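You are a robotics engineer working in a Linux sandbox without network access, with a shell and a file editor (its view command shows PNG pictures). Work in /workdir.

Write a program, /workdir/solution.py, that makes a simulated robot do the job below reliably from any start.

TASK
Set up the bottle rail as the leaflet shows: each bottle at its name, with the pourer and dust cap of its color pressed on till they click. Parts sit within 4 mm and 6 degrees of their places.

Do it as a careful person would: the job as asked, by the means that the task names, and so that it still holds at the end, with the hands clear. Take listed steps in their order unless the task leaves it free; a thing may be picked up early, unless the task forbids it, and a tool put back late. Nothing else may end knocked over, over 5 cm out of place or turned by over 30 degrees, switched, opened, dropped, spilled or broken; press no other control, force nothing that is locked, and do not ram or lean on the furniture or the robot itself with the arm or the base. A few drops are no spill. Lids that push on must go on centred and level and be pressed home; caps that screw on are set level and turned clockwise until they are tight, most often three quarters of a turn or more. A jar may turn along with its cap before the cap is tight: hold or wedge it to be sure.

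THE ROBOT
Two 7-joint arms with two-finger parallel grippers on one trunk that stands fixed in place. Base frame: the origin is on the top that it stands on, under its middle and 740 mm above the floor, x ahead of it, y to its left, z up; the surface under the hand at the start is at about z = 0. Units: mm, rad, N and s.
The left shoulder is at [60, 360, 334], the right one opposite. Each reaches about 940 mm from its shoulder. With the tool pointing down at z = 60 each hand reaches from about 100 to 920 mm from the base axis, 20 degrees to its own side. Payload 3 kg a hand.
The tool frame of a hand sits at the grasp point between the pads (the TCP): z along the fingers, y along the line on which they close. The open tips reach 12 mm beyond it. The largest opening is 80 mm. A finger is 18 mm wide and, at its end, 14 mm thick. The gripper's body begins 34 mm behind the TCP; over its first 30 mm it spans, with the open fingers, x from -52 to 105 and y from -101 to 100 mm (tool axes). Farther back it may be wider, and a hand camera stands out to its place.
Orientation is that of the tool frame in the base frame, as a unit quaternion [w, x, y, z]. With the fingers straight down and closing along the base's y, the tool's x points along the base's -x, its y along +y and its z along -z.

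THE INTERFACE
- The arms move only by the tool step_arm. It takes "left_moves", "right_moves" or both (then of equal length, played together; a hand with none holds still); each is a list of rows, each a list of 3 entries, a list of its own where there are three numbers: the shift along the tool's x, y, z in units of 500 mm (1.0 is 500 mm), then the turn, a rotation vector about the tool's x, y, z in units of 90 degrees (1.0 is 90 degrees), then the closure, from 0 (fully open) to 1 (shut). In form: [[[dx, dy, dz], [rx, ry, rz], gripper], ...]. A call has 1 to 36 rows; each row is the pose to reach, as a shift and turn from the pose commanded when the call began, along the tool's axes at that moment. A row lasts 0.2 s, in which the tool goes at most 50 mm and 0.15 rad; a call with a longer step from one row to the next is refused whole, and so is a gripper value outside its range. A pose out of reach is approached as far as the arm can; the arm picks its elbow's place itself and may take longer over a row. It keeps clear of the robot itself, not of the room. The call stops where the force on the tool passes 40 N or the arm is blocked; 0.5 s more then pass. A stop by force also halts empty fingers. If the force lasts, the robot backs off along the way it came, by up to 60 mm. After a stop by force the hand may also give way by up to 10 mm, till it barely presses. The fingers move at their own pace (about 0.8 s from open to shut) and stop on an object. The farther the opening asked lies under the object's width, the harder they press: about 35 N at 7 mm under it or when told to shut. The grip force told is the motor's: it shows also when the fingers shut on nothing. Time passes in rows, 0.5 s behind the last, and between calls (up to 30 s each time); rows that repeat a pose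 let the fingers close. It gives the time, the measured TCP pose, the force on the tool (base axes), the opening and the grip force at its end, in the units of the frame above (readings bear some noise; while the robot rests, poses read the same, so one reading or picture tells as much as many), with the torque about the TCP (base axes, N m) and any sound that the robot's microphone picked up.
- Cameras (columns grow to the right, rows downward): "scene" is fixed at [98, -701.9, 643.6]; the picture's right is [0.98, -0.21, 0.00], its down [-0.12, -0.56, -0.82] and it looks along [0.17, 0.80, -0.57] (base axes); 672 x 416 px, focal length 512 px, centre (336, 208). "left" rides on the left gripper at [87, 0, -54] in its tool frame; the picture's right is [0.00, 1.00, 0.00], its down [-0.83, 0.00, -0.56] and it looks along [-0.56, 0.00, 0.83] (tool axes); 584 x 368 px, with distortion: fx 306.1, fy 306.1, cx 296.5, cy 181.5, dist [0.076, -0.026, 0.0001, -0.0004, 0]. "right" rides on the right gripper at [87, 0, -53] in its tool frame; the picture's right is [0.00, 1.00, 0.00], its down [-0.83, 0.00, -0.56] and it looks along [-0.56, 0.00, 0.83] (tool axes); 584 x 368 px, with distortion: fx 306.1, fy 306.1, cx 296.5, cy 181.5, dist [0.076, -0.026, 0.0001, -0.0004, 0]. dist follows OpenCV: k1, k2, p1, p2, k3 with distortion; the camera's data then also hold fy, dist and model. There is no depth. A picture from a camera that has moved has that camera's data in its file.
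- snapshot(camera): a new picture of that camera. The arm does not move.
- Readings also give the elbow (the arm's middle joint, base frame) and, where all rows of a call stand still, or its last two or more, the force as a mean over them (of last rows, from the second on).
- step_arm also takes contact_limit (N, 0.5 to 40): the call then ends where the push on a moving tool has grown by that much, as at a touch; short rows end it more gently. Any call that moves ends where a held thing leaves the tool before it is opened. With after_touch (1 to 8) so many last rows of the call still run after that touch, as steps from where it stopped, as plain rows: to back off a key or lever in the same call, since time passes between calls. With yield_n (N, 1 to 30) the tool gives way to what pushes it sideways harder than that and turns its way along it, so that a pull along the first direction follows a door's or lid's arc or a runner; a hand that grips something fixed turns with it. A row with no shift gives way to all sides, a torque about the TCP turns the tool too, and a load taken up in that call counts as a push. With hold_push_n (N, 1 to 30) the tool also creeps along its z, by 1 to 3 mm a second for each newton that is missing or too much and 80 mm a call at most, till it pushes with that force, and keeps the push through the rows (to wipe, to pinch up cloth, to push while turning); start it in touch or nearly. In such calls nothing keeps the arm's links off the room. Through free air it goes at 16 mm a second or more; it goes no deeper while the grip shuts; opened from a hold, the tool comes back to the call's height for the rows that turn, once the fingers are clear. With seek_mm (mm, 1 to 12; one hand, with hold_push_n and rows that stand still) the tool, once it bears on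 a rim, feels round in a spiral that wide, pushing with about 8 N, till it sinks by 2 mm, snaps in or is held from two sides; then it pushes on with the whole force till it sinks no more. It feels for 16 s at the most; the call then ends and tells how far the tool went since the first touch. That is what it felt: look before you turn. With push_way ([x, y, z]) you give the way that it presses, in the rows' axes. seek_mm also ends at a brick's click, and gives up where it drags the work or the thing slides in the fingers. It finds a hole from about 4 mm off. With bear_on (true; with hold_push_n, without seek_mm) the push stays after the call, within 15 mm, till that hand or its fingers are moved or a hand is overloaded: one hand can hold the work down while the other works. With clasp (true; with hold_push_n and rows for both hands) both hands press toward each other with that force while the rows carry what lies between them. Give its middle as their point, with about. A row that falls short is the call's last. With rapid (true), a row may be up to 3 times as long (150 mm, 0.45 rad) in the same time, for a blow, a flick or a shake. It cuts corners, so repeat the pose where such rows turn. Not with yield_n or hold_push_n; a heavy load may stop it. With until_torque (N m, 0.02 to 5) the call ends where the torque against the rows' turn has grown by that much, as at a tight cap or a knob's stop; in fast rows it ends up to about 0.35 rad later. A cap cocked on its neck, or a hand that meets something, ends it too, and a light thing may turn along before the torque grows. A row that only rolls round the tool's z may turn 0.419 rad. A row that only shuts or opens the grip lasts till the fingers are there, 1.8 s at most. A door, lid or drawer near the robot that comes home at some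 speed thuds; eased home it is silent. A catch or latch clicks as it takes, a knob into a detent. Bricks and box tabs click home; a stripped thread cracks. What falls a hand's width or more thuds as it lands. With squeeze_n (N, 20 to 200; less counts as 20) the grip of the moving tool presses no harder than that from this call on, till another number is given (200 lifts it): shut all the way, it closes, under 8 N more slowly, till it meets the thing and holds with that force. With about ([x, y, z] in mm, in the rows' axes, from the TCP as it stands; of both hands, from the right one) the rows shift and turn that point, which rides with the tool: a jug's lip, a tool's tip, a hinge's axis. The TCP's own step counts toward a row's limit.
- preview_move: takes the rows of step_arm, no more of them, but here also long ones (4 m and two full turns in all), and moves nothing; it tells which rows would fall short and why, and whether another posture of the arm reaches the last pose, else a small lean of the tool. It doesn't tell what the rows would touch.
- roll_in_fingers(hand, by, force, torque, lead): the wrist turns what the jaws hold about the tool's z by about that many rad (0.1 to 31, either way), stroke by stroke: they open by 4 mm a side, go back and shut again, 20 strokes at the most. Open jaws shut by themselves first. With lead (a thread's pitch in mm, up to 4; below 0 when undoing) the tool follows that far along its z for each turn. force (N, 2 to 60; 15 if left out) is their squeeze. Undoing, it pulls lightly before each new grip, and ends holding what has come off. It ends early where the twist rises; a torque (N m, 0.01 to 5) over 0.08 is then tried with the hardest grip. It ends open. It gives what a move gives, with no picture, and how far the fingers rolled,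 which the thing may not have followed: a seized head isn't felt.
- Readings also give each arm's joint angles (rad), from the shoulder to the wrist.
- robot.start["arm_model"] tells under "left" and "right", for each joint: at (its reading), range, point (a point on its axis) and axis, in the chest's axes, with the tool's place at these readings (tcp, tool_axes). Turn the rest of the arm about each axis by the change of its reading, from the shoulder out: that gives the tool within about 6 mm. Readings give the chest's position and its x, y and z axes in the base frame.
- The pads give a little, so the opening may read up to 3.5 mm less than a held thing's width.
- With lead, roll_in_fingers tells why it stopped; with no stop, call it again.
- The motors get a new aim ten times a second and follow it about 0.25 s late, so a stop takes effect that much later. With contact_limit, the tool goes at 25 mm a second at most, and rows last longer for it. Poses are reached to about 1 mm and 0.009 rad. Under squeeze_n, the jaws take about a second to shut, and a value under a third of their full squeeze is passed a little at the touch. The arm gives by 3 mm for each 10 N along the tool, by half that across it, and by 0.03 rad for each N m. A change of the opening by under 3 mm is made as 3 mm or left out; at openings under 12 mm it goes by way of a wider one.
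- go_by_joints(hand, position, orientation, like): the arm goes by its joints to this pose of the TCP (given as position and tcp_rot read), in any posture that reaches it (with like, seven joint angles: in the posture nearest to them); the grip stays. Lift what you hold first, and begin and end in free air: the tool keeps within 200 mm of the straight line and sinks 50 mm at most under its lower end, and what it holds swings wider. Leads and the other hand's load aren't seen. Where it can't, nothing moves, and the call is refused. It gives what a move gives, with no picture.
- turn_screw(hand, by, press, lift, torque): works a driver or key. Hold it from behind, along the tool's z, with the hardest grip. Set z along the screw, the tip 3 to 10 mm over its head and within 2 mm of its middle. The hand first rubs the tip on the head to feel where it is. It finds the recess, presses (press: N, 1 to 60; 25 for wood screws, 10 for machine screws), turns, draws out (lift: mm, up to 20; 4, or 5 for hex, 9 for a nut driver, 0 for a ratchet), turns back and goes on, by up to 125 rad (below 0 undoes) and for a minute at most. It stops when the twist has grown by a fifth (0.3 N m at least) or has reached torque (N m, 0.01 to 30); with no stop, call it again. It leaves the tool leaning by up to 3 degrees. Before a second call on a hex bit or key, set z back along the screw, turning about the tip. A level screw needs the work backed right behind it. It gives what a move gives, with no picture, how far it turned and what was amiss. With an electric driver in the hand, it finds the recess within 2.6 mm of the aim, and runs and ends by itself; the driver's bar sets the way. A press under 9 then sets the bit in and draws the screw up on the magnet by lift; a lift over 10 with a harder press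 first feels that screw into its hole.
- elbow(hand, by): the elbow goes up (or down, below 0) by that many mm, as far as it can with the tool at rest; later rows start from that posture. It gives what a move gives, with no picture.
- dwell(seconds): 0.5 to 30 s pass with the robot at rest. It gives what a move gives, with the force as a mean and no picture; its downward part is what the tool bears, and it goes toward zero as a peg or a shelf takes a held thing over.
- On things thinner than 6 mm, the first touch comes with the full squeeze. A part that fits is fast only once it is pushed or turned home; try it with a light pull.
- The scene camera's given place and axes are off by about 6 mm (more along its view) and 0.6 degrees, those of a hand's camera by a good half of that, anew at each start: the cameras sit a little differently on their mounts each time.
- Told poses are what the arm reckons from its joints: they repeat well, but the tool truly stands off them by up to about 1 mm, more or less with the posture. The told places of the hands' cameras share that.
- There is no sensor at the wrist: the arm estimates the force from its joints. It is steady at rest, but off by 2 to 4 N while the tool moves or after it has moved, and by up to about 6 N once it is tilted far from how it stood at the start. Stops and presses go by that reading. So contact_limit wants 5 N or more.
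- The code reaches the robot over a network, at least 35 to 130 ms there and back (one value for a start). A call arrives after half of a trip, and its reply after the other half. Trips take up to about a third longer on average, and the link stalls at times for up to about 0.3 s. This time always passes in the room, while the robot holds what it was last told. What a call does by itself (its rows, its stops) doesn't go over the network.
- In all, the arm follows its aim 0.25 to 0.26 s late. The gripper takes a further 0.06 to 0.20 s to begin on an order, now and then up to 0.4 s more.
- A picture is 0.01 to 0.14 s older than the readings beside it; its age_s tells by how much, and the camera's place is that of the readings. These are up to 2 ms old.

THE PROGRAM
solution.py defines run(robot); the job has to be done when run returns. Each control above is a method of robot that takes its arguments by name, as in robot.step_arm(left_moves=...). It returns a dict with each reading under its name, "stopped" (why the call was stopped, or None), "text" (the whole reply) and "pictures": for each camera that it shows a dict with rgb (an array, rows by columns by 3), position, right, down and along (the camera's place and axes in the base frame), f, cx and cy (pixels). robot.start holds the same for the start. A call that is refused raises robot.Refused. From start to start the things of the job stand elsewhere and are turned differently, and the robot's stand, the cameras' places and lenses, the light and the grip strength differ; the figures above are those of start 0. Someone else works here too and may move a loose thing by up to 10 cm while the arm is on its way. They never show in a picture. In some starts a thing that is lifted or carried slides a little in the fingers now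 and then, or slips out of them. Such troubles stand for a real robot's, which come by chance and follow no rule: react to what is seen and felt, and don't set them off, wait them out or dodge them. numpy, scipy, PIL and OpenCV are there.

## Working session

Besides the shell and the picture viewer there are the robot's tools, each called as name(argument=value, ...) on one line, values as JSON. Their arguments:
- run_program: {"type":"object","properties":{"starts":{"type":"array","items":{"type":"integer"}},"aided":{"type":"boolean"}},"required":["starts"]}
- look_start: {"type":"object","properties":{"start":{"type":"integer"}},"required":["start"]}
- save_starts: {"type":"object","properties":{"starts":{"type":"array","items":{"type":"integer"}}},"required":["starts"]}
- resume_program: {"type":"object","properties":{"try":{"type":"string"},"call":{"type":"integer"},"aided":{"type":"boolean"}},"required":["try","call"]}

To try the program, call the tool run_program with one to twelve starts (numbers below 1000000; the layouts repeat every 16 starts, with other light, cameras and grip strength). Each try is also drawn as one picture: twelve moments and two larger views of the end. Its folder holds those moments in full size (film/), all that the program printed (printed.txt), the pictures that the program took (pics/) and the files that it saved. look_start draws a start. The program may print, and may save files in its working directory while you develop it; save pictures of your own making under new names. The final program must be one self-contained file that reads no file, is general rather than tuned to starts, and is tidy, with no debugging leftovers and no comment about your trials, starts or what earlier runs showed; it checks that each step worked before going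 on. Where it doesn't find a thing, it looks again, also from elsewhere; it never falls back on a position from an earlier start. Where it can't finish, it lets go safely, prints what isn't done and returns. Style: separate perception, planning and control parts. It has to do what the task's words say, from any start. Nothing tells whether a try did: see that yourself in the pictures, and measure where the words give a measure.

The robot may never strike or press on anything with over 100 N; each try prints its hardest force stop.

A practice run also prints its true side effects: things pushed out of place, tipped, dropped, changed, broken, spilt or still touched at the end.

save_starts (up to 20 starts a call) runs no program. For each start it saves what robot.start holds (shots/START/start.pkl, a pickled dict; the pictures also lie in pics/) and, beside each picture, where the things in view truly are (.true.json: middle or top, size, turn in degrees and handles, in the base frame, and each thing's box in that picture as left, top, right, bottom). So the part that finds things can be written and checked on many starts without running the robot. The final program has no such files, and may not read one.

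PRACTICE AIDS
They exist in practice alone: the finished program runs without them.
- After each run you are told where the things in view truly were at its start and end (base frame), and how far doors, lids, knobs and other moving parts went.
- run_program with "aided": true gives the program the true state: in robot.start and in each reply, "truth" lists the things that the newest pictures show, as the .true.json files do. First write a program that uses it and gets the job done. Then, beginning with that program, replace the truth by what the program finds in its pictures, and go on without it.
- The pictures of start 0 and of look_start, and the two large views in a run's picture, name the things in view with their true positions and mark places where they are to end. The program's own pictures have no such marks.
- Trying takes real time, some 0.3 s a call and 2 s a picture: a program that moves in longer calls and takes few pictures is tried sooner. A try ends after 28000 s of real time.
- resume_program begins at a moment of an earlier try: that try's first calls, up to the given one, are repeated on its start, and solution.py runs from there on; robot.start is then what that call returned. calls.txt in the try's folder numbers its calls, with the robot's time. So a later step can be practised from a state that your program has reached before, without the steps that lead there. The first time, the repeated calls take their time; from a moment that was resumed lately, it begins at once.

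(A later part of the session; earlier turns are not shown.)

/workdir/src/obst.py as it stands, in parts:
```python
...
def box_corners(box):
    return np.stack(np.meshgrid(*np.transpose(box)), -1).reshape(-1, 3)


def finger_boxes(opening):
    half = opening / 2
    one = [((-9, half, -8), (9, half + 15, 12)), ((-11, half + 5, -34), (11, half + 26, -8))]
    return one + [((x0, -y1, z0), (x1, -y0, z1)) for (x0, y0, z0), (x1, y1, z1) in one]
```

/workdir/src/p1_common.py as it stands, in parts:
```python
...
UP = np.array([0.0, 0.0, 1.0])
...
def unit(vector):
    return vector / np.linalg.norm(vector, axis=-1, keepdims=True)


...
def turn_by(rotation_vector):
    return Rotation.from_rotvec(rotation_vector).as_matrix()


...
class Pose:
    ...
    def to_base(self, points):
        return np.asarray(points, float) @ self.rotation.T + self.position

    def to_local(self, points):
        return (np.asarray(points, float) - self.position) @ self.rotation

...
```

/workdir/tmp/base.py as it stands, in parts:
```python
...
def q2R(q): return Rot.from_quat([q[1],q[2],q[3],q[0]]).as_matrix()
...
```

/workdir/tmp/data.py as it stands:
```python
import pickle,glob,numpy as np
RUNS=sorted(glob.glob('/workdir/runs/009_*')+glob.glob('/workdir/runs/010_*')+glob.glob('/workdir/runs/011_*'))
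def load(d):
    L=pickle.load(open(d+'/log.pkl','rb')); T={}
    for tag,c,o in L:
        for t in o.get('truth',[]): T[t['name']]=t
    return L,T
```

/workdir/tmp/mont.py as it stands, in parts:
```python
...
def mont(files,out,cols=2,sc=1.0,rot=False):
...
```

View /workdir/tmp/m.png

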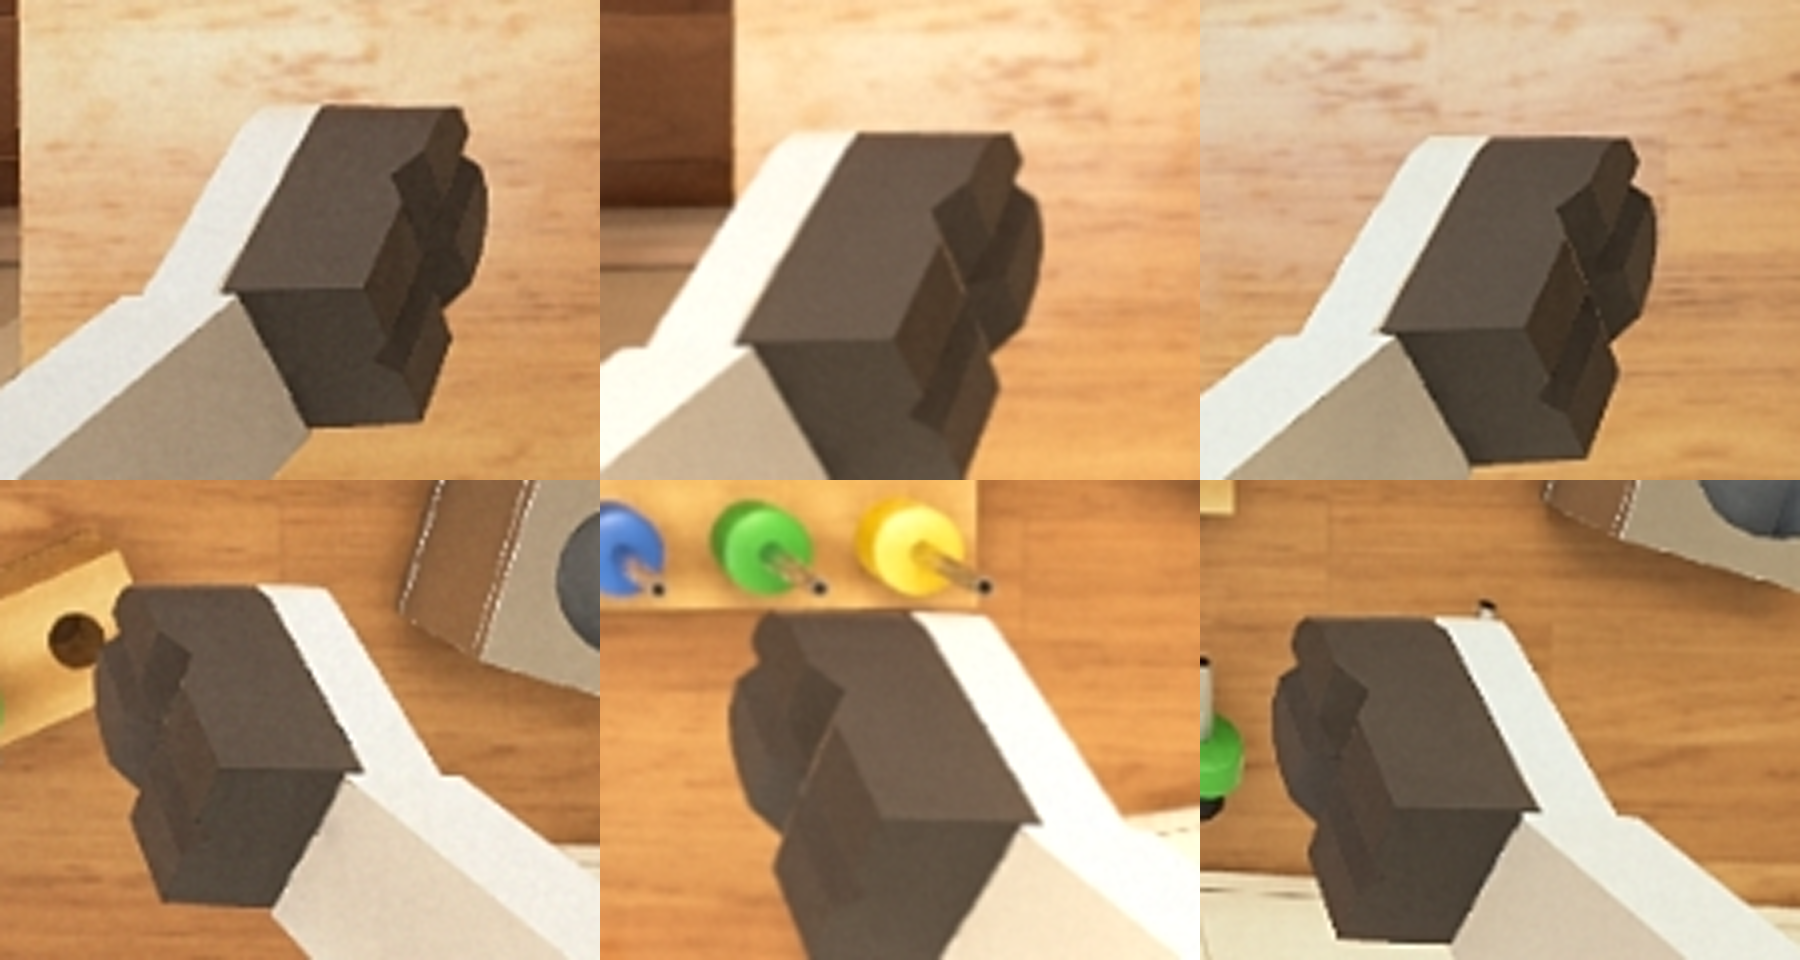

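```bash
cd /workdir && python3 - <<'E'
import sys; sys.path.insert(0,'tmp')
from data import *; from base import *
for d in RUNS:
    L,T=load(d); o=L[-1][2]
    s=d[-2:]
    for h in ('left','right'):
        p=o['pictures'][h]; R=q2R(o[h+'_tcp_rot']); 
        s+=' | %s %.1f %.1f %.1f %s %s %s w%.1f'%(p['rgb'].shape[:2],p['f'],p['cx'],p['cy'],np.round(p['dist'][:2],3),np.round((np.array(p['position'])-o[h+'_position'])@R,1),np.round(np.array(p['along'])@R,3),o[h+'_gripper_width'])
    print(s)
E
```

```text
36 | (368, 584) 306.1 296.5 181.5 [ 0.076 -0.026] [ 86.2  -1.1 -53.4] [-0.561  0.002  0.828] w79.9 | (368, 584) 306.1 296.5 181.5 [ 0.076 -0.026] [ 88.2   1.4 -53.5] [-0.561  0.001  0.828] w79.9
37 | (368, 584) 306.1 296.5 181.5 [ 0.076 -0.026] [ 87.4   1.3 -53.4] [-0.562 -0.001  0.827] w80.0 | (368, 584) 306.1 296.5 181.5 [ 0.076 -0.026] [ 85.2  -1.5 -53.4] [-0.561 -0.001  0.828] w80.0
38 | (368, 584) 306.1 296.5 181.5 [ 0.076 -0.026] [ 85.4  -0.2 -53.3] [-0.562  0.     0.827] w79.9 | (368, 584) 306.1 296.5 181.5 [ 0.076 -0.026] [ 88.5  -0.8 -53.6] [-0.562 -0.     0.827] w79.9
39 | (368, 584) 306.1 296.5 181.5 [ 0.076 -0.026] [ 86.5  -1.1 -53.4] [-0.562 -0.001  0.827] w79.9 | (368, 584) 306.1 296.5 181.5 [ 0.076 -0.026] [ 87.1   1.6 -53.6] [-0.562 -0.001  0.827] w79.9
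40 | (368, 584) 306.1 296.5 181.5 [ 0.076 -0.026] [ 86.1  -1.1 -53.6] [-0.562  0.002  0.828] w80.0 | (368, 584) 306.1 296.5 181.5 [ 0.076 -0.026] [ 87.8   1.3 -53.6] [-0.562  0.002  0.827] w80.0
41 | (368, 584) 306.1 296.5 181.5 [ 0.076 -0.026] [ 86.6  -0.8 -53.3] [-0.562 -0.     0.827] w80.0 | (368, 584) 306.1 296.5 181.5 [ 0.076 -0.026] [ 86.9   1.5 -53.6] [-0.561  0.     0.828] w80.0
42 | (368, 584) 306.1 296.5 181.5 [ 0.076 -0.026] [ 85.3  -0.1 -53.5] [-0.561 -0.003  0.827] w80.0 | (368, 584) 306.1 296.5 181.5 [ 0.076 -0.026] [ 88.5  -1.2 -53.5] [-0.562 -0.001  0.827] w80.0
43 | (368, 584) 306.1 296.5 181.5 [ 0.076 -0.026] [ 85.7   0.7 -53.7] [-0.562  0.001  0.827] w80.0 | (368, 584) 306.1 296.5 181.5 [ 0.076 -0.026] [ 87.6  -1.8 -53.7] [-0.561  0.002  0.828] w80.0
44 | (368, 584) 306.1 296.5 181.5 [ 0.076 -0.026] [ 86.    0.2 -53.2] [-0.562  0.     0.827] w80.0 | (368, 584) 306.1 296.5 181.5 [ 0.076 -0.026] [ 87.8  -1.2 -53.7] [-0.563  0.001  0.827] w80.0
45 | (368, 584) 306.1 296.5 181.5 [ 0.076 -0.026] [ 87.3  -0.1 -53.6] [-0.563 -0.     0.826] w80.2 | (368, 584) 306.1 296.5 181.5 [ 0.076 -0.026] [ 85.4   0.6 -53.4] [-0.563  0.     0.826] w80.2
46 | (368, 584) 306.1 296.5 181.5 [ 0.076 -0.026] [ 85.7  -0.7 -53.5] [-0.564 -0.001  0.826] w79.9 | (368, 584) 306.1 296.5 181.5 [ 0.076 -0.026] [ 88.2   0.5 -53.5] [-0.564 -0.     0.826] w79.9
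47 | (368, 584) 306.1 296.5 181.5 [ 0.076 -0.026] [ 85.8  -0.7 -53.6] [-0.562 -0.002  0.827] w80.0 | (368, 584) 306.1 296.5 181.5 [ 0.076 -0.026] [ 87.7   0.6 -53.5] [-0.562 -0.001  0.827] w80.0
48 | (368, 584) 306.1 296.5 181.5 [ 0.076 -0.026] [ 87.7   0.1 -53.5] [-0.563 -0.001  0.826] w80.0 | (368, 584) 306.1 296.5 181.5 [ 0.076 -0.026] [ 84.7   1.2 -53.4] [-0.564 -0.001  0.826] w80.0
49 | (368, 584) 306.1 296.5 181.5 [ 0.076 -0.026] [ 87.4   0.2 -53.5] [-0.561  0.001  0.828] w80.0 | (368, 584) 306.1 296.5 181.5 [ 0.076 -0.026] [ 85.2   0.2 -53.2] [-0.562  0.     0.827] w80.0
50 | (368, 584) 306.1 296.5 181.5 [ 0.076 -0.026] [ 87.7   0.2 -53.8] [-0.562  0.     0.827] w80.0 | (368, 584) 306.1 296.5 181.5 [ 0.076 -0.026] [ 84.7   0.5 -53.4] [-0.562  0.     0.827] w80.0
51 | (368, 584) 306.1 296.5 181.5 [ 0.076 -0.026] [ 84.   -0.7 -49.5] [-0.562 -0.     0.827] w79.9 | (368, 584) 306.1 296.5 181.5 [ 0.076 -0.026] [ 87.1   1.8 -53.6] [-0.561 -0.     0.828] w79.9
```

```bash
cd /workdir && python3 - <<'E'
import sys; sys.path.insert(0,'tmp')
from data import *; from base import *
for d in (RUNS[0],RUNS[2],RUNS[-1]):
    L,T=load(d)
    for tag,h,o in L:
      for h in ([h] if h else ['left','right']):
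        p=o['pictures'][h]; R=q2R(o[h+'_tcp_rot']); 
        print(d[-2:],tag,h,np.round((np.array(p['position'])-o[h+'_position'])@R,1),np.round(np.array(p['along'])@R,4),np.round(np.array(p['right'])@R,4),p.get('age_s'))
print(p['position'],p['along'],o['left_tcp_rot'])
E
```

```text
36  right [ 87.5   1.  -53.1] [-0.5616  0.0013  0.8275] [ 5.0e-04  1.0e+00 -1.3e-03] 0.036
36  right [ 87.5   0.9 -53. ] [-0.5607  0.0012  0.828 ] [ 1.1e-03  1.0e+00 -8.0e-04] 0.031
36  right [ 87.4   1.8 -53.4] [-0.5608  0.001   0.828 ] [-1.0e-04  1.0e+00 -1.3e-03] 0.031
36  left [ 86.3  -1.  -53.4] [-5.615e-01  8.000e-04  8.276e-01] [ 1.2e-03  1.0e+00 -2.0e-04] 0.021
36  left [ 86.1  -1.1 -53.8] [-5.605e-01 -5.000e-04  8.282e-01] [0.0012 1.     0.0014] 0.018
36  left [ 86.   -1.2 -53.6] [-0.562   0.001   0.8272] [ 1.5e-03  1.0e+00 -1.0e-04] 0.027
36 start left [ 86.2  -1.1 -53.4] [-0.5612  0.0019  0.8277] [ 0.0017  1.     -0.0011] 0.025
36 start right [ 88.2   1.4 -53.5] [-0.5612  0.001   0.8277] [ 2.e-04  1.e+00 -1.e-03] 0.023
38 survey right [ 87.9  -1.  -52.8] [-5.611e-01  6.000e-04  8.278e-01] [ 6.e-04  1.e+00 -4.e-04] 0.116
38 survey right [ 88.2  -0.6 -52.3] [-0.5624 -0.0016  0.8269] [-9.0e-04  1.0e+00  1.3e-03] 0.14
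38 survey right [ 88.   -0.5 -53. ] [-0.5621 -0.      0.8269] [1.1e-03 1.0e+00 7.0e-04] 0.12
38 hover right [ 88.2  -1.1 -53.6] [-5.636e-01  3.000e-04  8.260e-01] [1.000e-03 9.999e-01 3.000e-04] 0.112
38 hover right [ 88.4  -0.2 -53.5] [-0.5623 -0.001   0.8269] [-8.e-04  1.e+00  6.e-04] 0.132
38 survey left [ 85.4  -0.2 -54.6] [-0.5592 -0.0019  0.829 ] [-0.0013  1.      0.0015] 0.141
38 survey left [ 85.8  -0.1 -54. ] [-0.5628 -0.0026  0.8266] [-0.0014  1.      0.0023] 0.127
38 survey left [ 86.1   0.1 -53.4] [-0.567   0.0009  0.8238] [-0.0019  1.     -0.0024] 0.132
38 rail left [ 86.    0.8 -53.9] [-5.624e-01  2.000e-04  8.269e-01] [6.0000e-04 1.0001e+00 2.0000e-04] 0.113
38 rail left [ 85.6   0.2 -54.1] [-0.5623 -0.0022  0.827 ] [-5.0000e-04  1.0001e+00  2.2000e-03] 0.113
38 hover left [ 85.3  -0.1 -53.3] [-0.5618  0.      0.8274] [5.e-04 1.e+00 3.e-04] 0.114
38 start left [ 85.4  -0.2 -53.3] [-5.619e-01  3.000e-04  8.272e-01] [ 4.e-04  1.e+00 -1.e-04] 0.139
38 start right [ 88.5  -0.8 -53.6] [-5.620e-01 -2.000e-04  8.272e-01] [-2.e-04  1.e+00  1.e-04] 0.138
51 survey right [ 86.8   1.9 -53.3] [-5.602e-01 -8.000e-04  8.285e-01] [-1.e-03  1.e+00  3.e-04] 0.03
51 survey right [ 87.    1.6 -53.6] [-5.612e-01 -3.000e-04  8.277e-01] [-1.e-04  1.e+00  3.e-04] 0.041
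51 survey right [ 86.6   1.7 -53.6] [-5.612e-01 -8.000e-04  8.277e-01] [5.0e-04 1.0e+00 1.2e-03] 0.042
51 survey left [ 84.1  -0.7 -49.3] [-0.5607 -0.0017  0.8281] [9.0e-04 1.0e+00 2.7e-03] 0.015
51 survey left [ 83.9  -0.9 -49.3] [-0.5619 -0.0029  0.8272] [-0.0022  1.      0.0021] 0.023
51 survey left [ 84.   -1.5 -49.7] [-0.5622  0.0035  0.827 ] [ 9.0e-04  1.0e+00 -3.7e-03] 0.041
51 rail left [ 83.5  -0.7 -50.1] [-0.5615 -0.0021  0.8275] [-5.e-04  1.e+00  2.e-03] 0.042
51 rail left [ 84.5  -0.2 -48.9] [-5.620e-01 -2.000e-04  8.272e-01] [2.e-04 1.e+00 4.e-04] 0.02
51 hover left [ 84.2  -1.1 -49.3] [-5.622e-01  4.000e-04  8.271e-01] [ 4.e-04  1.e+00 -3.e-04] 0.043
51 start left [ 84.   -0.7 -49.5] [-5.618e-01 -3.000e-04  8.274e-01] [-5.e-04  1.e+00 -0.e+00] 0.026
51 start right [ 87.1   1.8 -53.6] [-5.611e-01 -3.000e-04  8.277e-01] [3.e-04 1.e+00 7.e-04] 0.029
[ 519.8 -174.2  326.4] [ 0.5611 -0.0014 -0.8277] [-0.001, 0.001, 1.0, 0.001]
```

```bash
cd /workdir && python3 - <<'E'
import sys; sys.path.insert(0,'tmp')
from data import *; from mont import mont
import cv2
ims=[]
for d in RUNS:
    L,T=load(d)
    ims+=[o['pictures'][c]['rgb'][60:330,150:440,::-1].copy() for t,c,o in L if t=='hover']
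print(len(ims)); mont(ims[:24],'tmp/m.png',6,1.05)
E
```

```text
32
```

View /workdir/tmp/m.png

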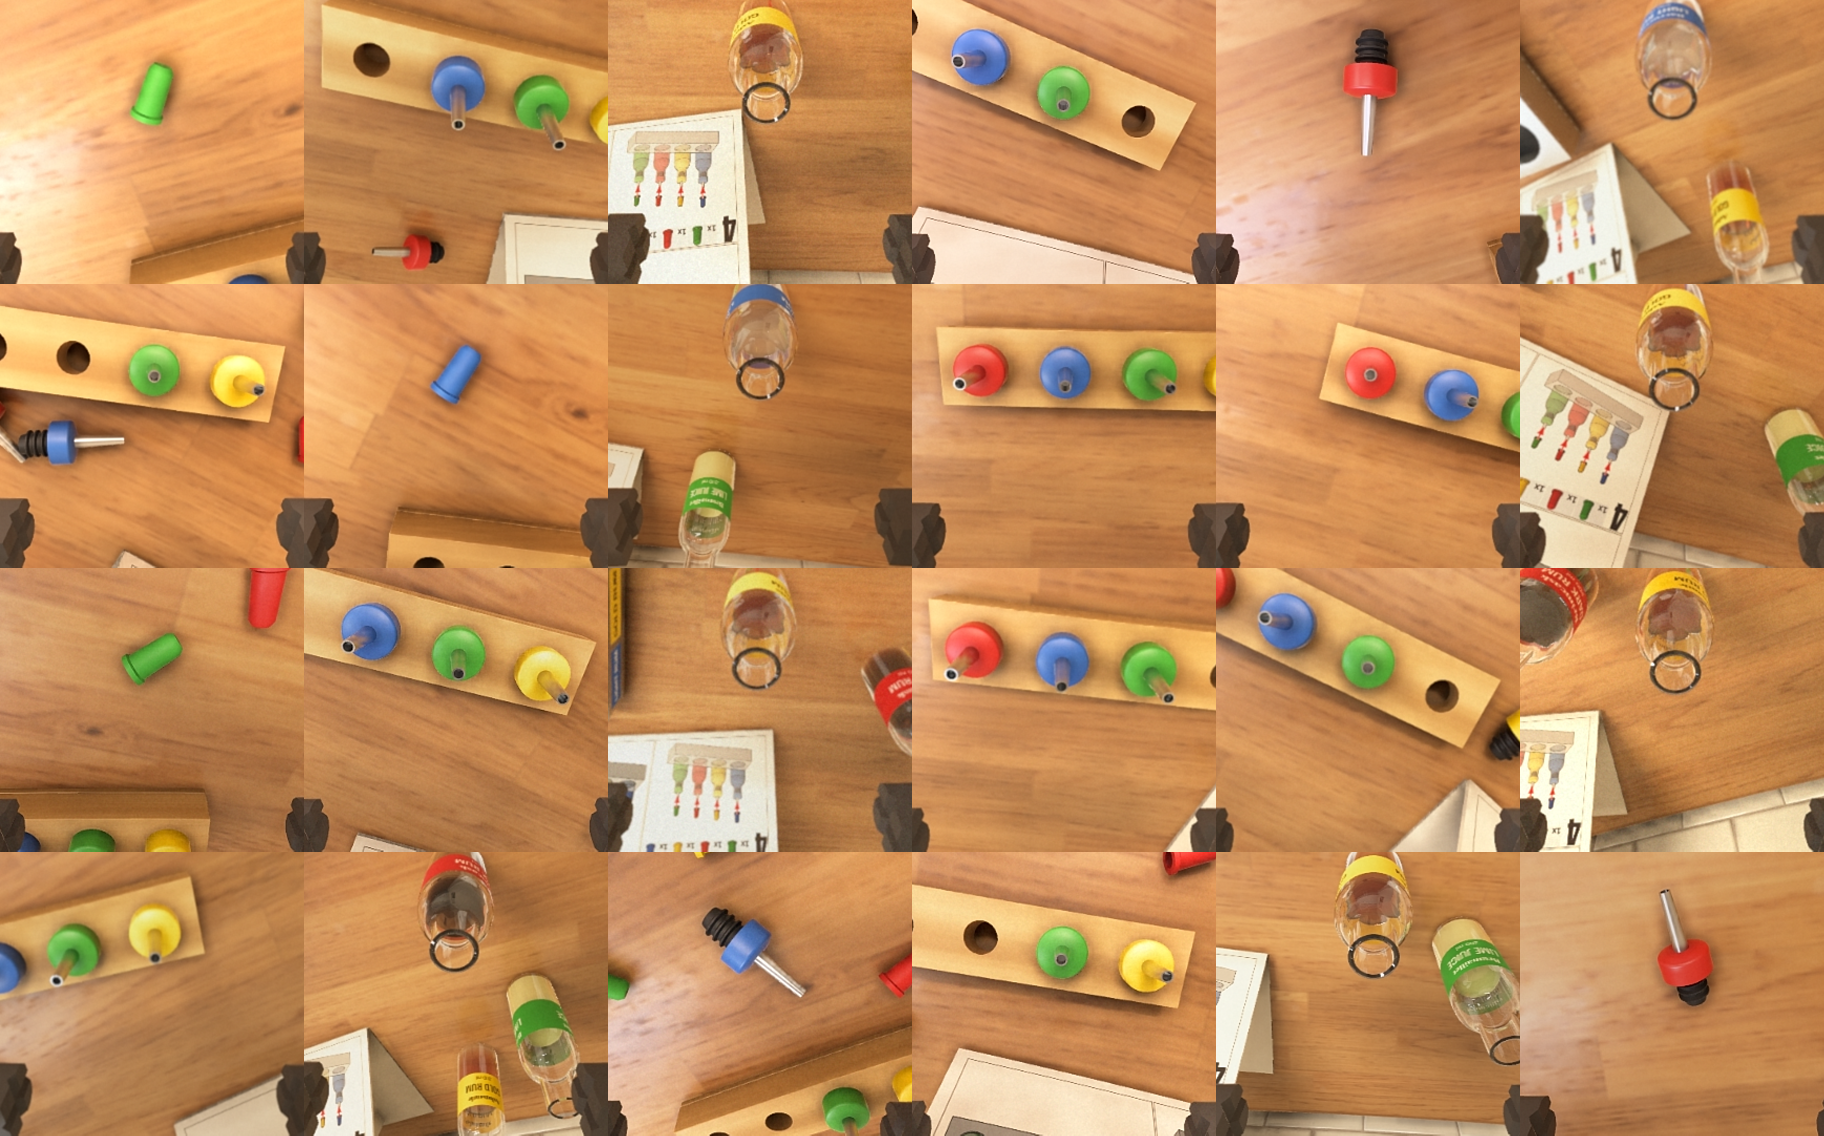

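```bash
cd /workdir && cat > tmp/colstat.py <<'E'
import sys; sys.path.insert(0,'tmp')
from data import *
import cv2
def proj(p,P):
    R=np.array([p['right'],p['down'],p['along']]).T; X=(np.array(P,float).reshape(-1,3)-p['position'])@R
    x=X[:,:2]/X[:,2:]; r=(x**2).sum(1,keepdims=True); return x*(1+.076*r-.026*r*r)*p['f']+[p['cx'],p['cy']], X[:,2]
W=900; can=[np.zeros((W,W,3),np.uint8)+40 for _ in range(2)]
for d in RUNS:
    L,T=load(d); s=d[-2:]
    for h in ('left','right'):
        ps=[o['pictures'][c] for t,c,o in L if c==h]
        tab=np.median(np.concatenate([p['rgb'][20:260:3,::3].reshape(-1,3) for p in ps]),0)
        sat=np.mean([(p['rgb'][20:260,:,0]>250).mean() for p in ps])
        wh=np.median(np.concatenate([p['rgb'][290:368].reshape(-1,3)[p['rgb'][290:368].reshape(-1,3)[:,2]>150] for p in ps]),0)
        s+=' | %s table %s sat %.2f white %s'%(h[0],tab,sat,wh)
        for p in ps:
            im=cv2.GaussianBlur(p['rgb'],(0,0),.7).astype(float)+4
            px=im[:260:2,::2].reshape(-1,3)
            for k,t in enumerate((np.array([205,138,78.]),tab)):
                q=px/t*np.array([205,138,78.]); a=np.log(q[:,0]/q[:,1]); b=np.log(q[:,1]/q[:,2])
                u=np.clip((a*260+W*.4).astype(int),0,W-1); v=np.clip((W*.65-b*260).astype(int),0,W-1)
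                can[k][v,u]=np.clip(px[:,::-1],0,255)
    print(s)
for c in can:
    for a in np.arange(-1,2.1,.5):
        cv2.line(c,(int(a*260+W*.4),0),(int(a*260+W*.4),W),(90,90,90),1); cv2.putText(c,str(a),(int(a*260+W*.4),12),0,.4,(255,255,255))
        cv2.line(c,(0,int(W*.65-a*260)),(W,int(W*.65-a*260)),(90,90,90),1); cv2.putText(c,str(a),(0,int(W*.65-a*260)),0,.4,(255,255,255))
cv2.imwrite('tmp/m.png',np.hstack(can))
E
python3 tmp/colstat.py
```

```text
36 | l table [199.  136.   82.5] sat 0.03 white [235. 223. 203.] | r table [210. 150.  96.] sat 0.02 white [229. 214. 187.]
37 | l table [203. 141.  83.] sat 0.03 white [254. 240. 210.] | r table [197. 134.  82.] sat 0.01 white [237. 209. 177.]
38 | l table [217. 153.  93.] sat 0.08 white [247. 239. 222.] | r table [235. 168. 102.] sat 0.31 white [254. 246. 210.]
39 | l table [217. 151.  92.] sat 0.12 white [246. 239. 215.] | r table [225. 158. 110.] sat 0.23 white [254. 240. 226.]
40 | l table [200. 133.  74.] sat 0.00 white [232. 217. 191.] | r table [227. 157.  95.] sat 0.24 white [250. 223. 186.]
41 | l table [196. 134.  80.] sat 0.01 white [233. 216. 190.] | r table [225. 157.  97.] sat 0.17 white [254. 232. 195.]
42 | l table [202. 143.  88.] sat 0.00 white [231. 227. 210.] | r table [210. 149.  93.] sat 0.03 white [239. 226. 200.]
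43 | l table [193. 137.  83.] sat 0.02 white [235. 228. 197.] | r table [206. 145.  92.] sat 0.03 white [239. 226. 191.]
44 | l table [191. 133.  80.] sat 0.00 white [228. 218. 202.] | r table [199. 144.  90.] sat 0.00 white [226. 215. 188.]
45 | l table [194. 137.  84.] sat 0.01 white [234. 230. 212.] | r table [211. 148.  97.] sat 0.04 white [249. 228. 196.]
46 | l table [195. 137.  82.] sat 0.02 white [237. 227. 209.] | r table [210. 146.  90.] sat 0.11 white [229. 214. 188.]
47 | l table [197. 135.  83.] sat 0.00 white [241. 228. 205.] | r table [203. 146.  95.] sat 0.00 white [221. 206. 179.]
48 | l table [208. 144.  83.] sat 0.07 white [247. 235. 208.] | r table [209. 143.  86.] sat 0.04 white [235. 214. 183.]
49 | l table [197. 140.  83.] sat 0.01 white [240. 228. 209.] | r table [211. 155.  98.] sat 0.02 white [240. 233. 200.]
50 | l table [195. 135.  77.] sat 0.02 white [254. 248. 213.] | r table [206. 143.  89.] sat 0.01 white [240. 216. 182.]
51 | l table [191. 133.  79.] sat 0.00 white [235. 219. 189.] | r table [227. 159.  98.] sat 0.15 white [254. 240. 202.]
```

View /workdir/tmp/m.png

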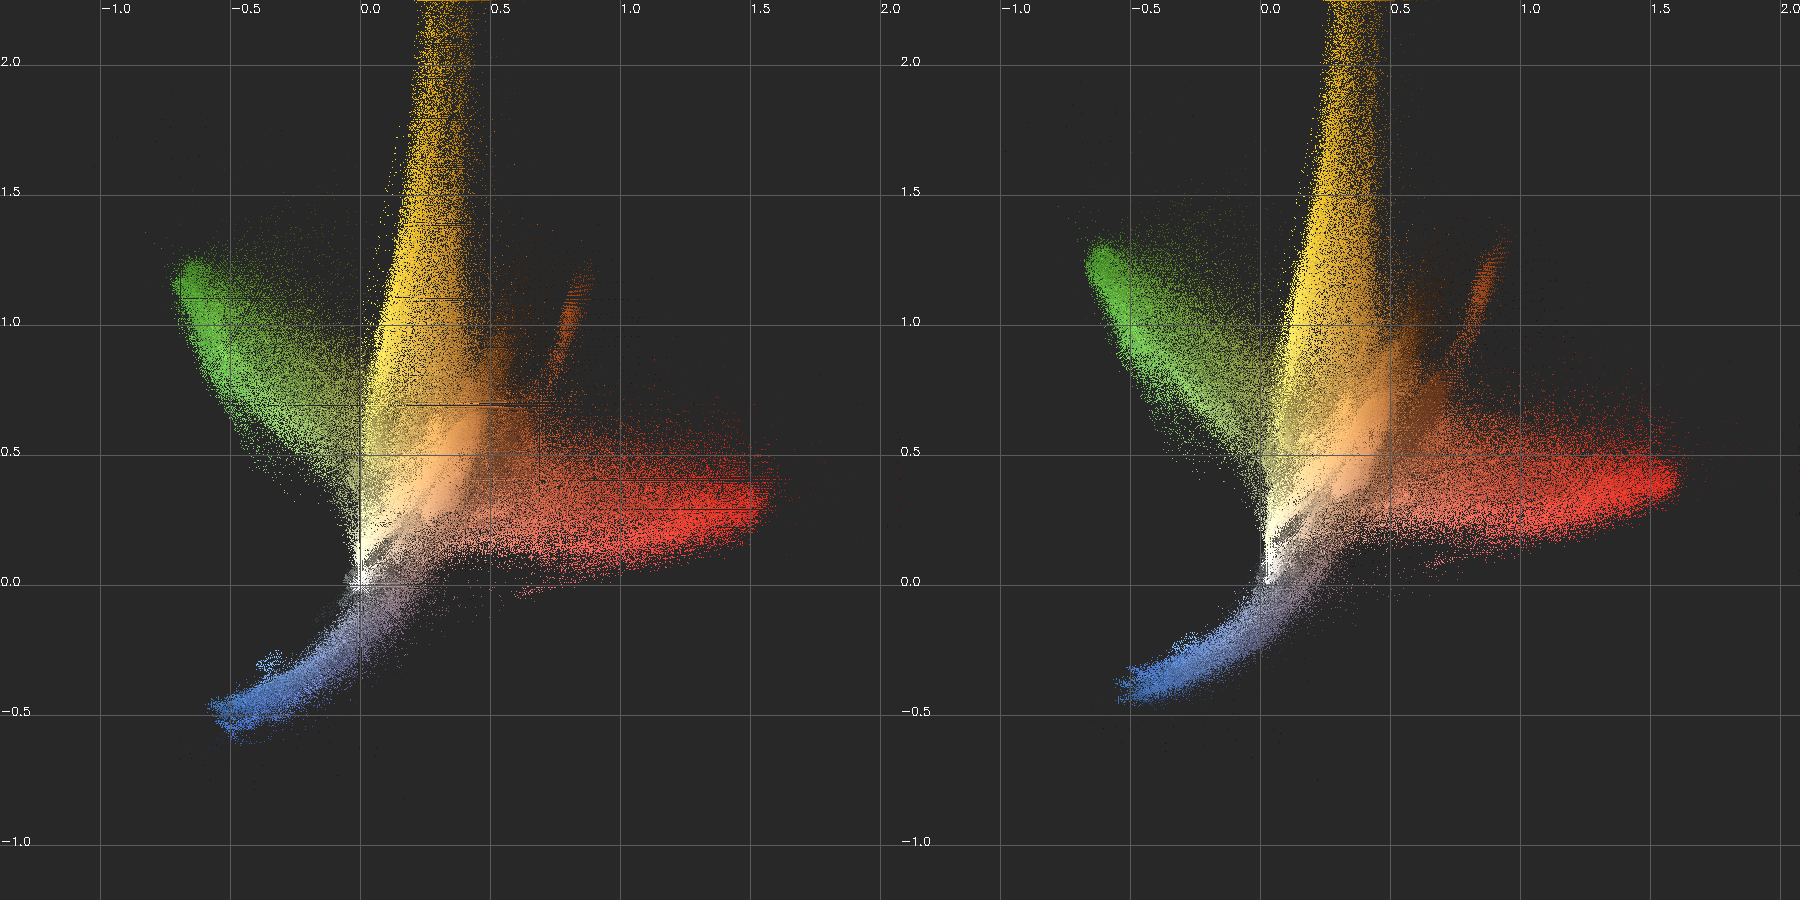

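```bash
cd /workdir && cat > src/see1.py <<'E'
class Picture:
    """One picture of a hand camera, with the camera's pose and maps of what its pixels show."""

    def __init__(self, shot, camera, tool, opening):
        self.rgb = np.asarray(shot["rgb"], np.float32)
        self.camera, self.tool, self.opening = camera, tool, opening
        self.focal = np.array([shot["f"], shot.get("fy", shot["f"])])
        self.centre = np.array([shot["cx"], shot["cy"]])
        self.distortion = np.array(shot.get("dist", np.zeros(5)), float)

    def project(self, points):
        local = self.camera.to_local(points)
        flat = np.clip(local[..., :2] / np.maximum(local[..., 2:], 1.0), -5.0, 5.0)
        k1, k2, p1, p2 = self.distortion[:4]
        square = np.minimum((flat ** 2).sum(axis=-1, keepdims=True), 1.6)
        bent = flat * (1 + k1 * square + k2 * square ** 2 + 2 * (flat @ [[p2], [p1]]))
        return (bent + square * [p2, p1]) * self.focal + self.centre

    def on_plane(self, pixels, height):
        """Where the rays through the pixels meet the level plane at that height."""
        flat = ((np.asarray(pixels, float) - self.centre) / self.focal).reshape(-1, 1, 2)
        flat = cv2.undistortPoints(flat, np.eye(3), self.distortion)[:, 0]
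        rays = np.c_[flat, np.ones(len(flat))] @ self.camera.rotation.T
        lengths = (height - self.camera.position[2]) / np.minimum(rays[:, 2:], -1e-3)
        return (self.camera.position + lengths * rays).reshape(np.shape(pixels)[:-1] + (3,))

    def sample(self, name, pixels, outside=0.0):
        """A map's values at the pixels."""
        pixels = np.asarray(pixels, np.float32)
        return map_coordinates(self.maps[name], [pixels[..., 1], pixels[..., 0]], order=1,
                               cval=outside)

    def shows(self, points):
        """Which of the points are in the picture and not behind a finger."""
        return self.sample("open", self.project(points)) > 0.99

    def mask(self, solids, margin=0):
        """The pixels that convex solids, given by their corners, cover."""
        covered = np.zeros(self.rgb.shape[:2], np.uint8)
        for corners in solids:
            hull = cv2.convexHull(np.round(self.project(corners)).astype(np.int32))
            cv2.fillConvexPoly(covered, hull, 1)
        return cv2.dilate(covered, np.ones((2 * margin + 1,) * 2, np.uint8)) > 0

    @cached_property
    def maps(self):
        """Each colour's map is about 1 on a part of that colour and 0 or less elsewhere."""
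        red, green, blue = cv2.GaussianBlur(self.rgb, (0, 0), 0.6).transpose(2, 0, 1)
        total = red + green + blue + 60
        maps = {
            "green": (green - red) / total / 0.17,
            "blue": (blue - red) / total / 0.18,
            "red": ((red - 2 * green + blue) / total - 0.06) / 0.26,
            "yellow": (np.minimum(2 * green - red - blue, red - blue) / total - 0.04) / 0.15,
            "dark": (150 - np.maximum(red, np.maximum(green, blue))) / 100,
            "bright": (total - 60) / 400,
            "pale": 1 - (np.abs(red - green) + np.abs(green - blue)) / total / 0.24,
        }
        maps["yellow"] -= 2 * cv2.dilate(np.maximum(maps["green"], 0), np.ones((5, 5)))
        fingers = [self.tool.to_base(box_corners(box)) for box in finger_boxes(self.opening)]
        maps["open"] = (~self.mask(fingers, 1)).astype(np.float32)
        return maps


@dataclass
class Edge:
    """Points of a thing's outline in its own axes, and the map that falls there, going outward."""
    points: np.ndarray
    tangents: np.ndarray
    inside: np.ndarray
    shown_by: str
    either_way: bool = False
    on_finger: bool = False


def straight_edge(start, end, inside, shown_by, count, **options):
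    points = np.linspace(start, end, count + 2)[1:-1]
    tangents = np.tile(unit(np.subtract(end, start)), (count, 1))
    return Edge(points, tangents, np.array(inside, float), shown_by, **options)


def circle(centre, radius, count):
    angles = np.arange(count) * 2 * np.pi / count
    return centre + radius * np.c_[np.cos(angles), np.sin(angles), np.zeros(count)]


def round_edge(centre, radius, shown_by, count, hole=False, **options):
    points = circle(centre, radius, count)
    inside = 2 * points - centre if hole else np.array(centre, float)
    return Edge(points, np.cross(UP, points - centre) / radius, inside, shown_by, **options)


def match_edge(picture, pose, edge, reach):
    """Seeks the edge within reach pixels: its points, their normals, pixels and weights."""
    pixels = picture.project(pose.to_base(edge.points))
    along = unit(picture.project(pose.to_base(edge.points + 0.1 * edge.tangents)) - pixels + 1e-9)
    normals = along[:, ::-1] * [1.0, -1.0]
    outward = ((pixels - picture.project(pose.to_base(edge.inside))) * normals).sum(axis=1)
    normals *= np.where(outward < 0, -1.0, 1.0)[:, None]
    steps = np.arange(-reach - 1.5, reach + 1.6, 0.5)
    probes = pixels[:, None] + steps[:, None] * normals[:, None]
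    values = sum(picture.sample(edge.shown_by, probes + side * along[:, None], np.nan)
                 for side in (-0.7, 0.7)) / 2
    if not edge.on_finger:
        values[picture.sample("open", probes) < 0.99] = np.nan
    fall = values[:, :-4] - values[:, 4:]
    in_view = np.isfinite(fall[:, fall.shape[1] // 2])
    fall = np.nan_to_num(np.abs(fall) if edge.either_way else fall)
    steps = steps[2:-2]
    peaks = (fall[:, 1:-1] >= fall[:, :-2]) & (fall[:, 1:-1] >= fall[:, 2:])
    best = (peaks * fall[:, 1:-1] / (1 + (steps[1:-1] / (reach + 1)) ** 2)).argmax(axis=1) + 1
    before, at, after = (fall[np.arange(len(fall)), best + k] for k in (-1, 0, 1))
    offsets = steps[best] + np.clip(0.25 * (after - before) / (2 * at - before - after + 1e-6), -0.5, 0.5)
    weights = np.clip(at / 0.2 - 0.25, 0, 1) * (at >= np.maximum(before, after))
    found = pixels + offsets[:, None] * normals
    return edge.points[in_view], normals[in_view], found[in_view], weights[in_view]


@dataclass
class Fit:
    values: np.ndarray
    pose: Pose
    support: float
    points: int


def fit_outline(pictures, place, outline, spread, reaches):
    """Finds the values for which the thing's outline, at the pose place(values), lies on edges.

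    The values start from zero and are held to it loosely, by their spread. The support is the
    share of the outline in view that was met.
    """
    spread = np.array(spread, float)
    values = np.zeros(len(spread))
    for reach in reaches:
        pose, matches = place(values), []
        for picture in pictures:
            parts = [match_edge(picture, pose, edge, reach) for edge in outline(pose, picture)]
            if parts:
                matches.append((picture, *map(np.concatenate, zip(*parts))))
        if sum(len(match[1]) for match in matches) < 6:
            return Fit(values, pose, 0.0, 0)
        weights = np.concatenate([match[4] for match in matches])

        def misses(trial):
            moved = place(trial)
            return np.concatenate([((picture.project(moved.to_base(points)) - found) * normals).sum(1)
                                   for picture, points, normals, found, _ in matches])

        miss = misses(values)
        slopes = np.stack([(misses(values + 0.01 * step) - miss) / 0.01 for step in np.diag(spread)], 1)
        step = np.zeros(len(spread))
        for scale in np.geomspace(reach, max(reach / 4, 0.6), 5):
            trust = 0.5 * weights / (1 + ((miss + slopes @ step) / scale) ** 2) ** 2
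            step = np.linalg.solve(slopes.T * trust @ slopes + np.eye(len(spread)),
                                   -slopes.T * trust @ miss - values / spread)
        values = values + step * spread
    met = (weights > 0.2) & (np.abs(misses(values)) < 1.2)
    return Fit(values, place(values), float(met.mean()), len(met))
E
cat > tmp/pad.py <<'E'
import sys; sys.path.insert(0,'/workdir/tmp')
from data import *; from base import q2R
from functools import cached_property
src=''.join(open('/workdir/src/'+f).read()+'\n' for f in ('p1_common.py','obst.py','see1.py'))
exec(src)
def told(p): 
    R=np.array([p['right'],p['down'],p['along']]).T; u,_,v=np.linalg.svd(R); return Pose(np.array(p['position'],float),u@v)
def pad_edges(w,g):
    X,zt,zb,t1,t2,X2,zb2=g; E=[]
    for s in (-1,1):
        P=lambda x,y,z:np.array([x,s*(w/2+y),z]); c=P(3,3,0)
        E+=[straight_edge(P(X,.5,zt),P(X,t1-.5,zt),c,'dark',10,on_finger=True),
            straight_edge(P(X,t1,zt-2),P(X,t1,zb+.5),c,'dark',20,on_finger=True),
            straight_edge(P(X-1,t2,zb),P(-X+1,t2,zb),c,'dark',16,on_finger=True),
            straight_edge(P(-X2,.5,zb),P(-X2,t2-.5,zb),c,'dark',10,on_finger=True),
            straight_edge(P(-X,zb2,zb+.5),P(-X,zb2,zb+6),c,'dark',8,on_finger=True)]
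    return E
def draw(pic,pose,edges,z=4,box=None):
    im=cv2.resize(np.clip(pic.rgb,0,255).astype(np.uint8)[...,::-1],None,fx=z,fy=z,interpolation=cv2.INTER_CUBIC)
    for e in edges:
        for u in pic.project(pose.to_base(e.points)): cv2.circle(im,tuple(np.round((u+.5)*z-.5).astype(int).tolist()),1,(255,0,255),-1)
    return im if box is None else im[box[1]*z:box[3]*z,box[0]*z:box[2]*z]
def calib(o,h,g,rot=1e-5):
    p=o['pictures'][h]; tool=Pose(np.array(o[h+'_position']),q2R(o[h+'_tcp_rot'])); pic=Picture(p,told(p),tool,o[h+'_gripper_width'])
    E=pad_edges(pic.opening,g); c=pic.camera.position
    def place(v):
        R=turn_by(tool.rotation@v[3:]); return Pose(c+R@(tool.position-c)+tool.rotation@v[:3],R@tool.rotation)
    f=fit_outline([pic],place,lambda a,b:E,[4,4,4,rot,rot,rot],(24,16,10,6,3,2,2))
    return pic,f,E
if __name__=='__main__':
    from mont import mont
    g=[9,12,-6,7.6,7,9,0]; ims=[]
    for d in RUNS:
        L,T=load(d); o=L[-1][2]
        for h in ('left','right'):
            pic,f,E=calib(o,h,g); print(d[-2:],h,np.round(f.values[:3],1),round(f.support,2),end=' | ')
            if h=='right': ims+=[draw(pic,f.pose,E,3,(70,248,210,368)),draw(pic,f.pose,E,3,(390,248,530,368))]
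        print()
    mont(ims[:8],'/workdir/tmp/m.png',4,1)
E
python3 tmp/pad.py
```

```text
36 left [-0.1 -4.3  3.5] 0.53 | 36 right [3.3 1.8 0.6] 0.84 | 
37 left [3.8 0.9 7.2] 0.55 | 37 right [-1.8 -5.4  2.9] 0.69 | 
38 left [-0.3  1.2  5.8] 0.72 | 38 right [ 8.4 -0.9 -5.9] 0.63 | 
39 left [ 3.7 -2.6  2.7] 0.66 | 39 right [ 4.5  0.7 -4.3] 0.65 | 
40 left [ 2.4 -2.1  7.6] 0.68 | 40 right [5.  1.9 2.6] 0.68 | 
41 left [ 3.7 -1.5 -2.1] 0.66 | 41 right [3.1 1.7 1.9] 0.66 | 
42 left [ 1.8 -3.3  3.4] 0.73 | 42 right [ 7.8 -1.  -4.7] 0.63 | 
43 left [ 3.7  1.3 -3.9] 0.63 | 43 right [ 4.5 -3.4 -6.2] 0.64 | 
44 left [ 4.3 -2.4  3.6] 0.62 | 44 right [ 6.2 -1.   2.3] 0.61 | 
45 left [ 4.2  1.5 -3.8] 0.64 | 45 right [-2.6 -1.9 -6.3] 0.72 | 
46 left [ 3.8 -2.5 -2.5] 0.62 | 46 right [ 7.1  0.7 -6.8] 0.69 | 
47 left [-1.5 -2.8 -0.8] 0.51 | 47 right [ 3.8  4.1 -6.8] 0.65 | 
48 left [ 2.5 -2.   2.9] 0.58 | 48 right [ 1.5 -0.6 -6.1] 0.55 | 
49 left [ 5.9  2.  -5.1] 0.65 | 49 right [-1.  -1.5 -1. ] 0.84 | 
50 left [ 0.2 -0.3 -0.7] 0.68 | 50 right [0.1 0.1 1.9] 0.54 | 
51 left [-3.6 -0.2 10.4] 0.7 | 51 right [ 1.   7.  -1.7] 0.68 | 
```

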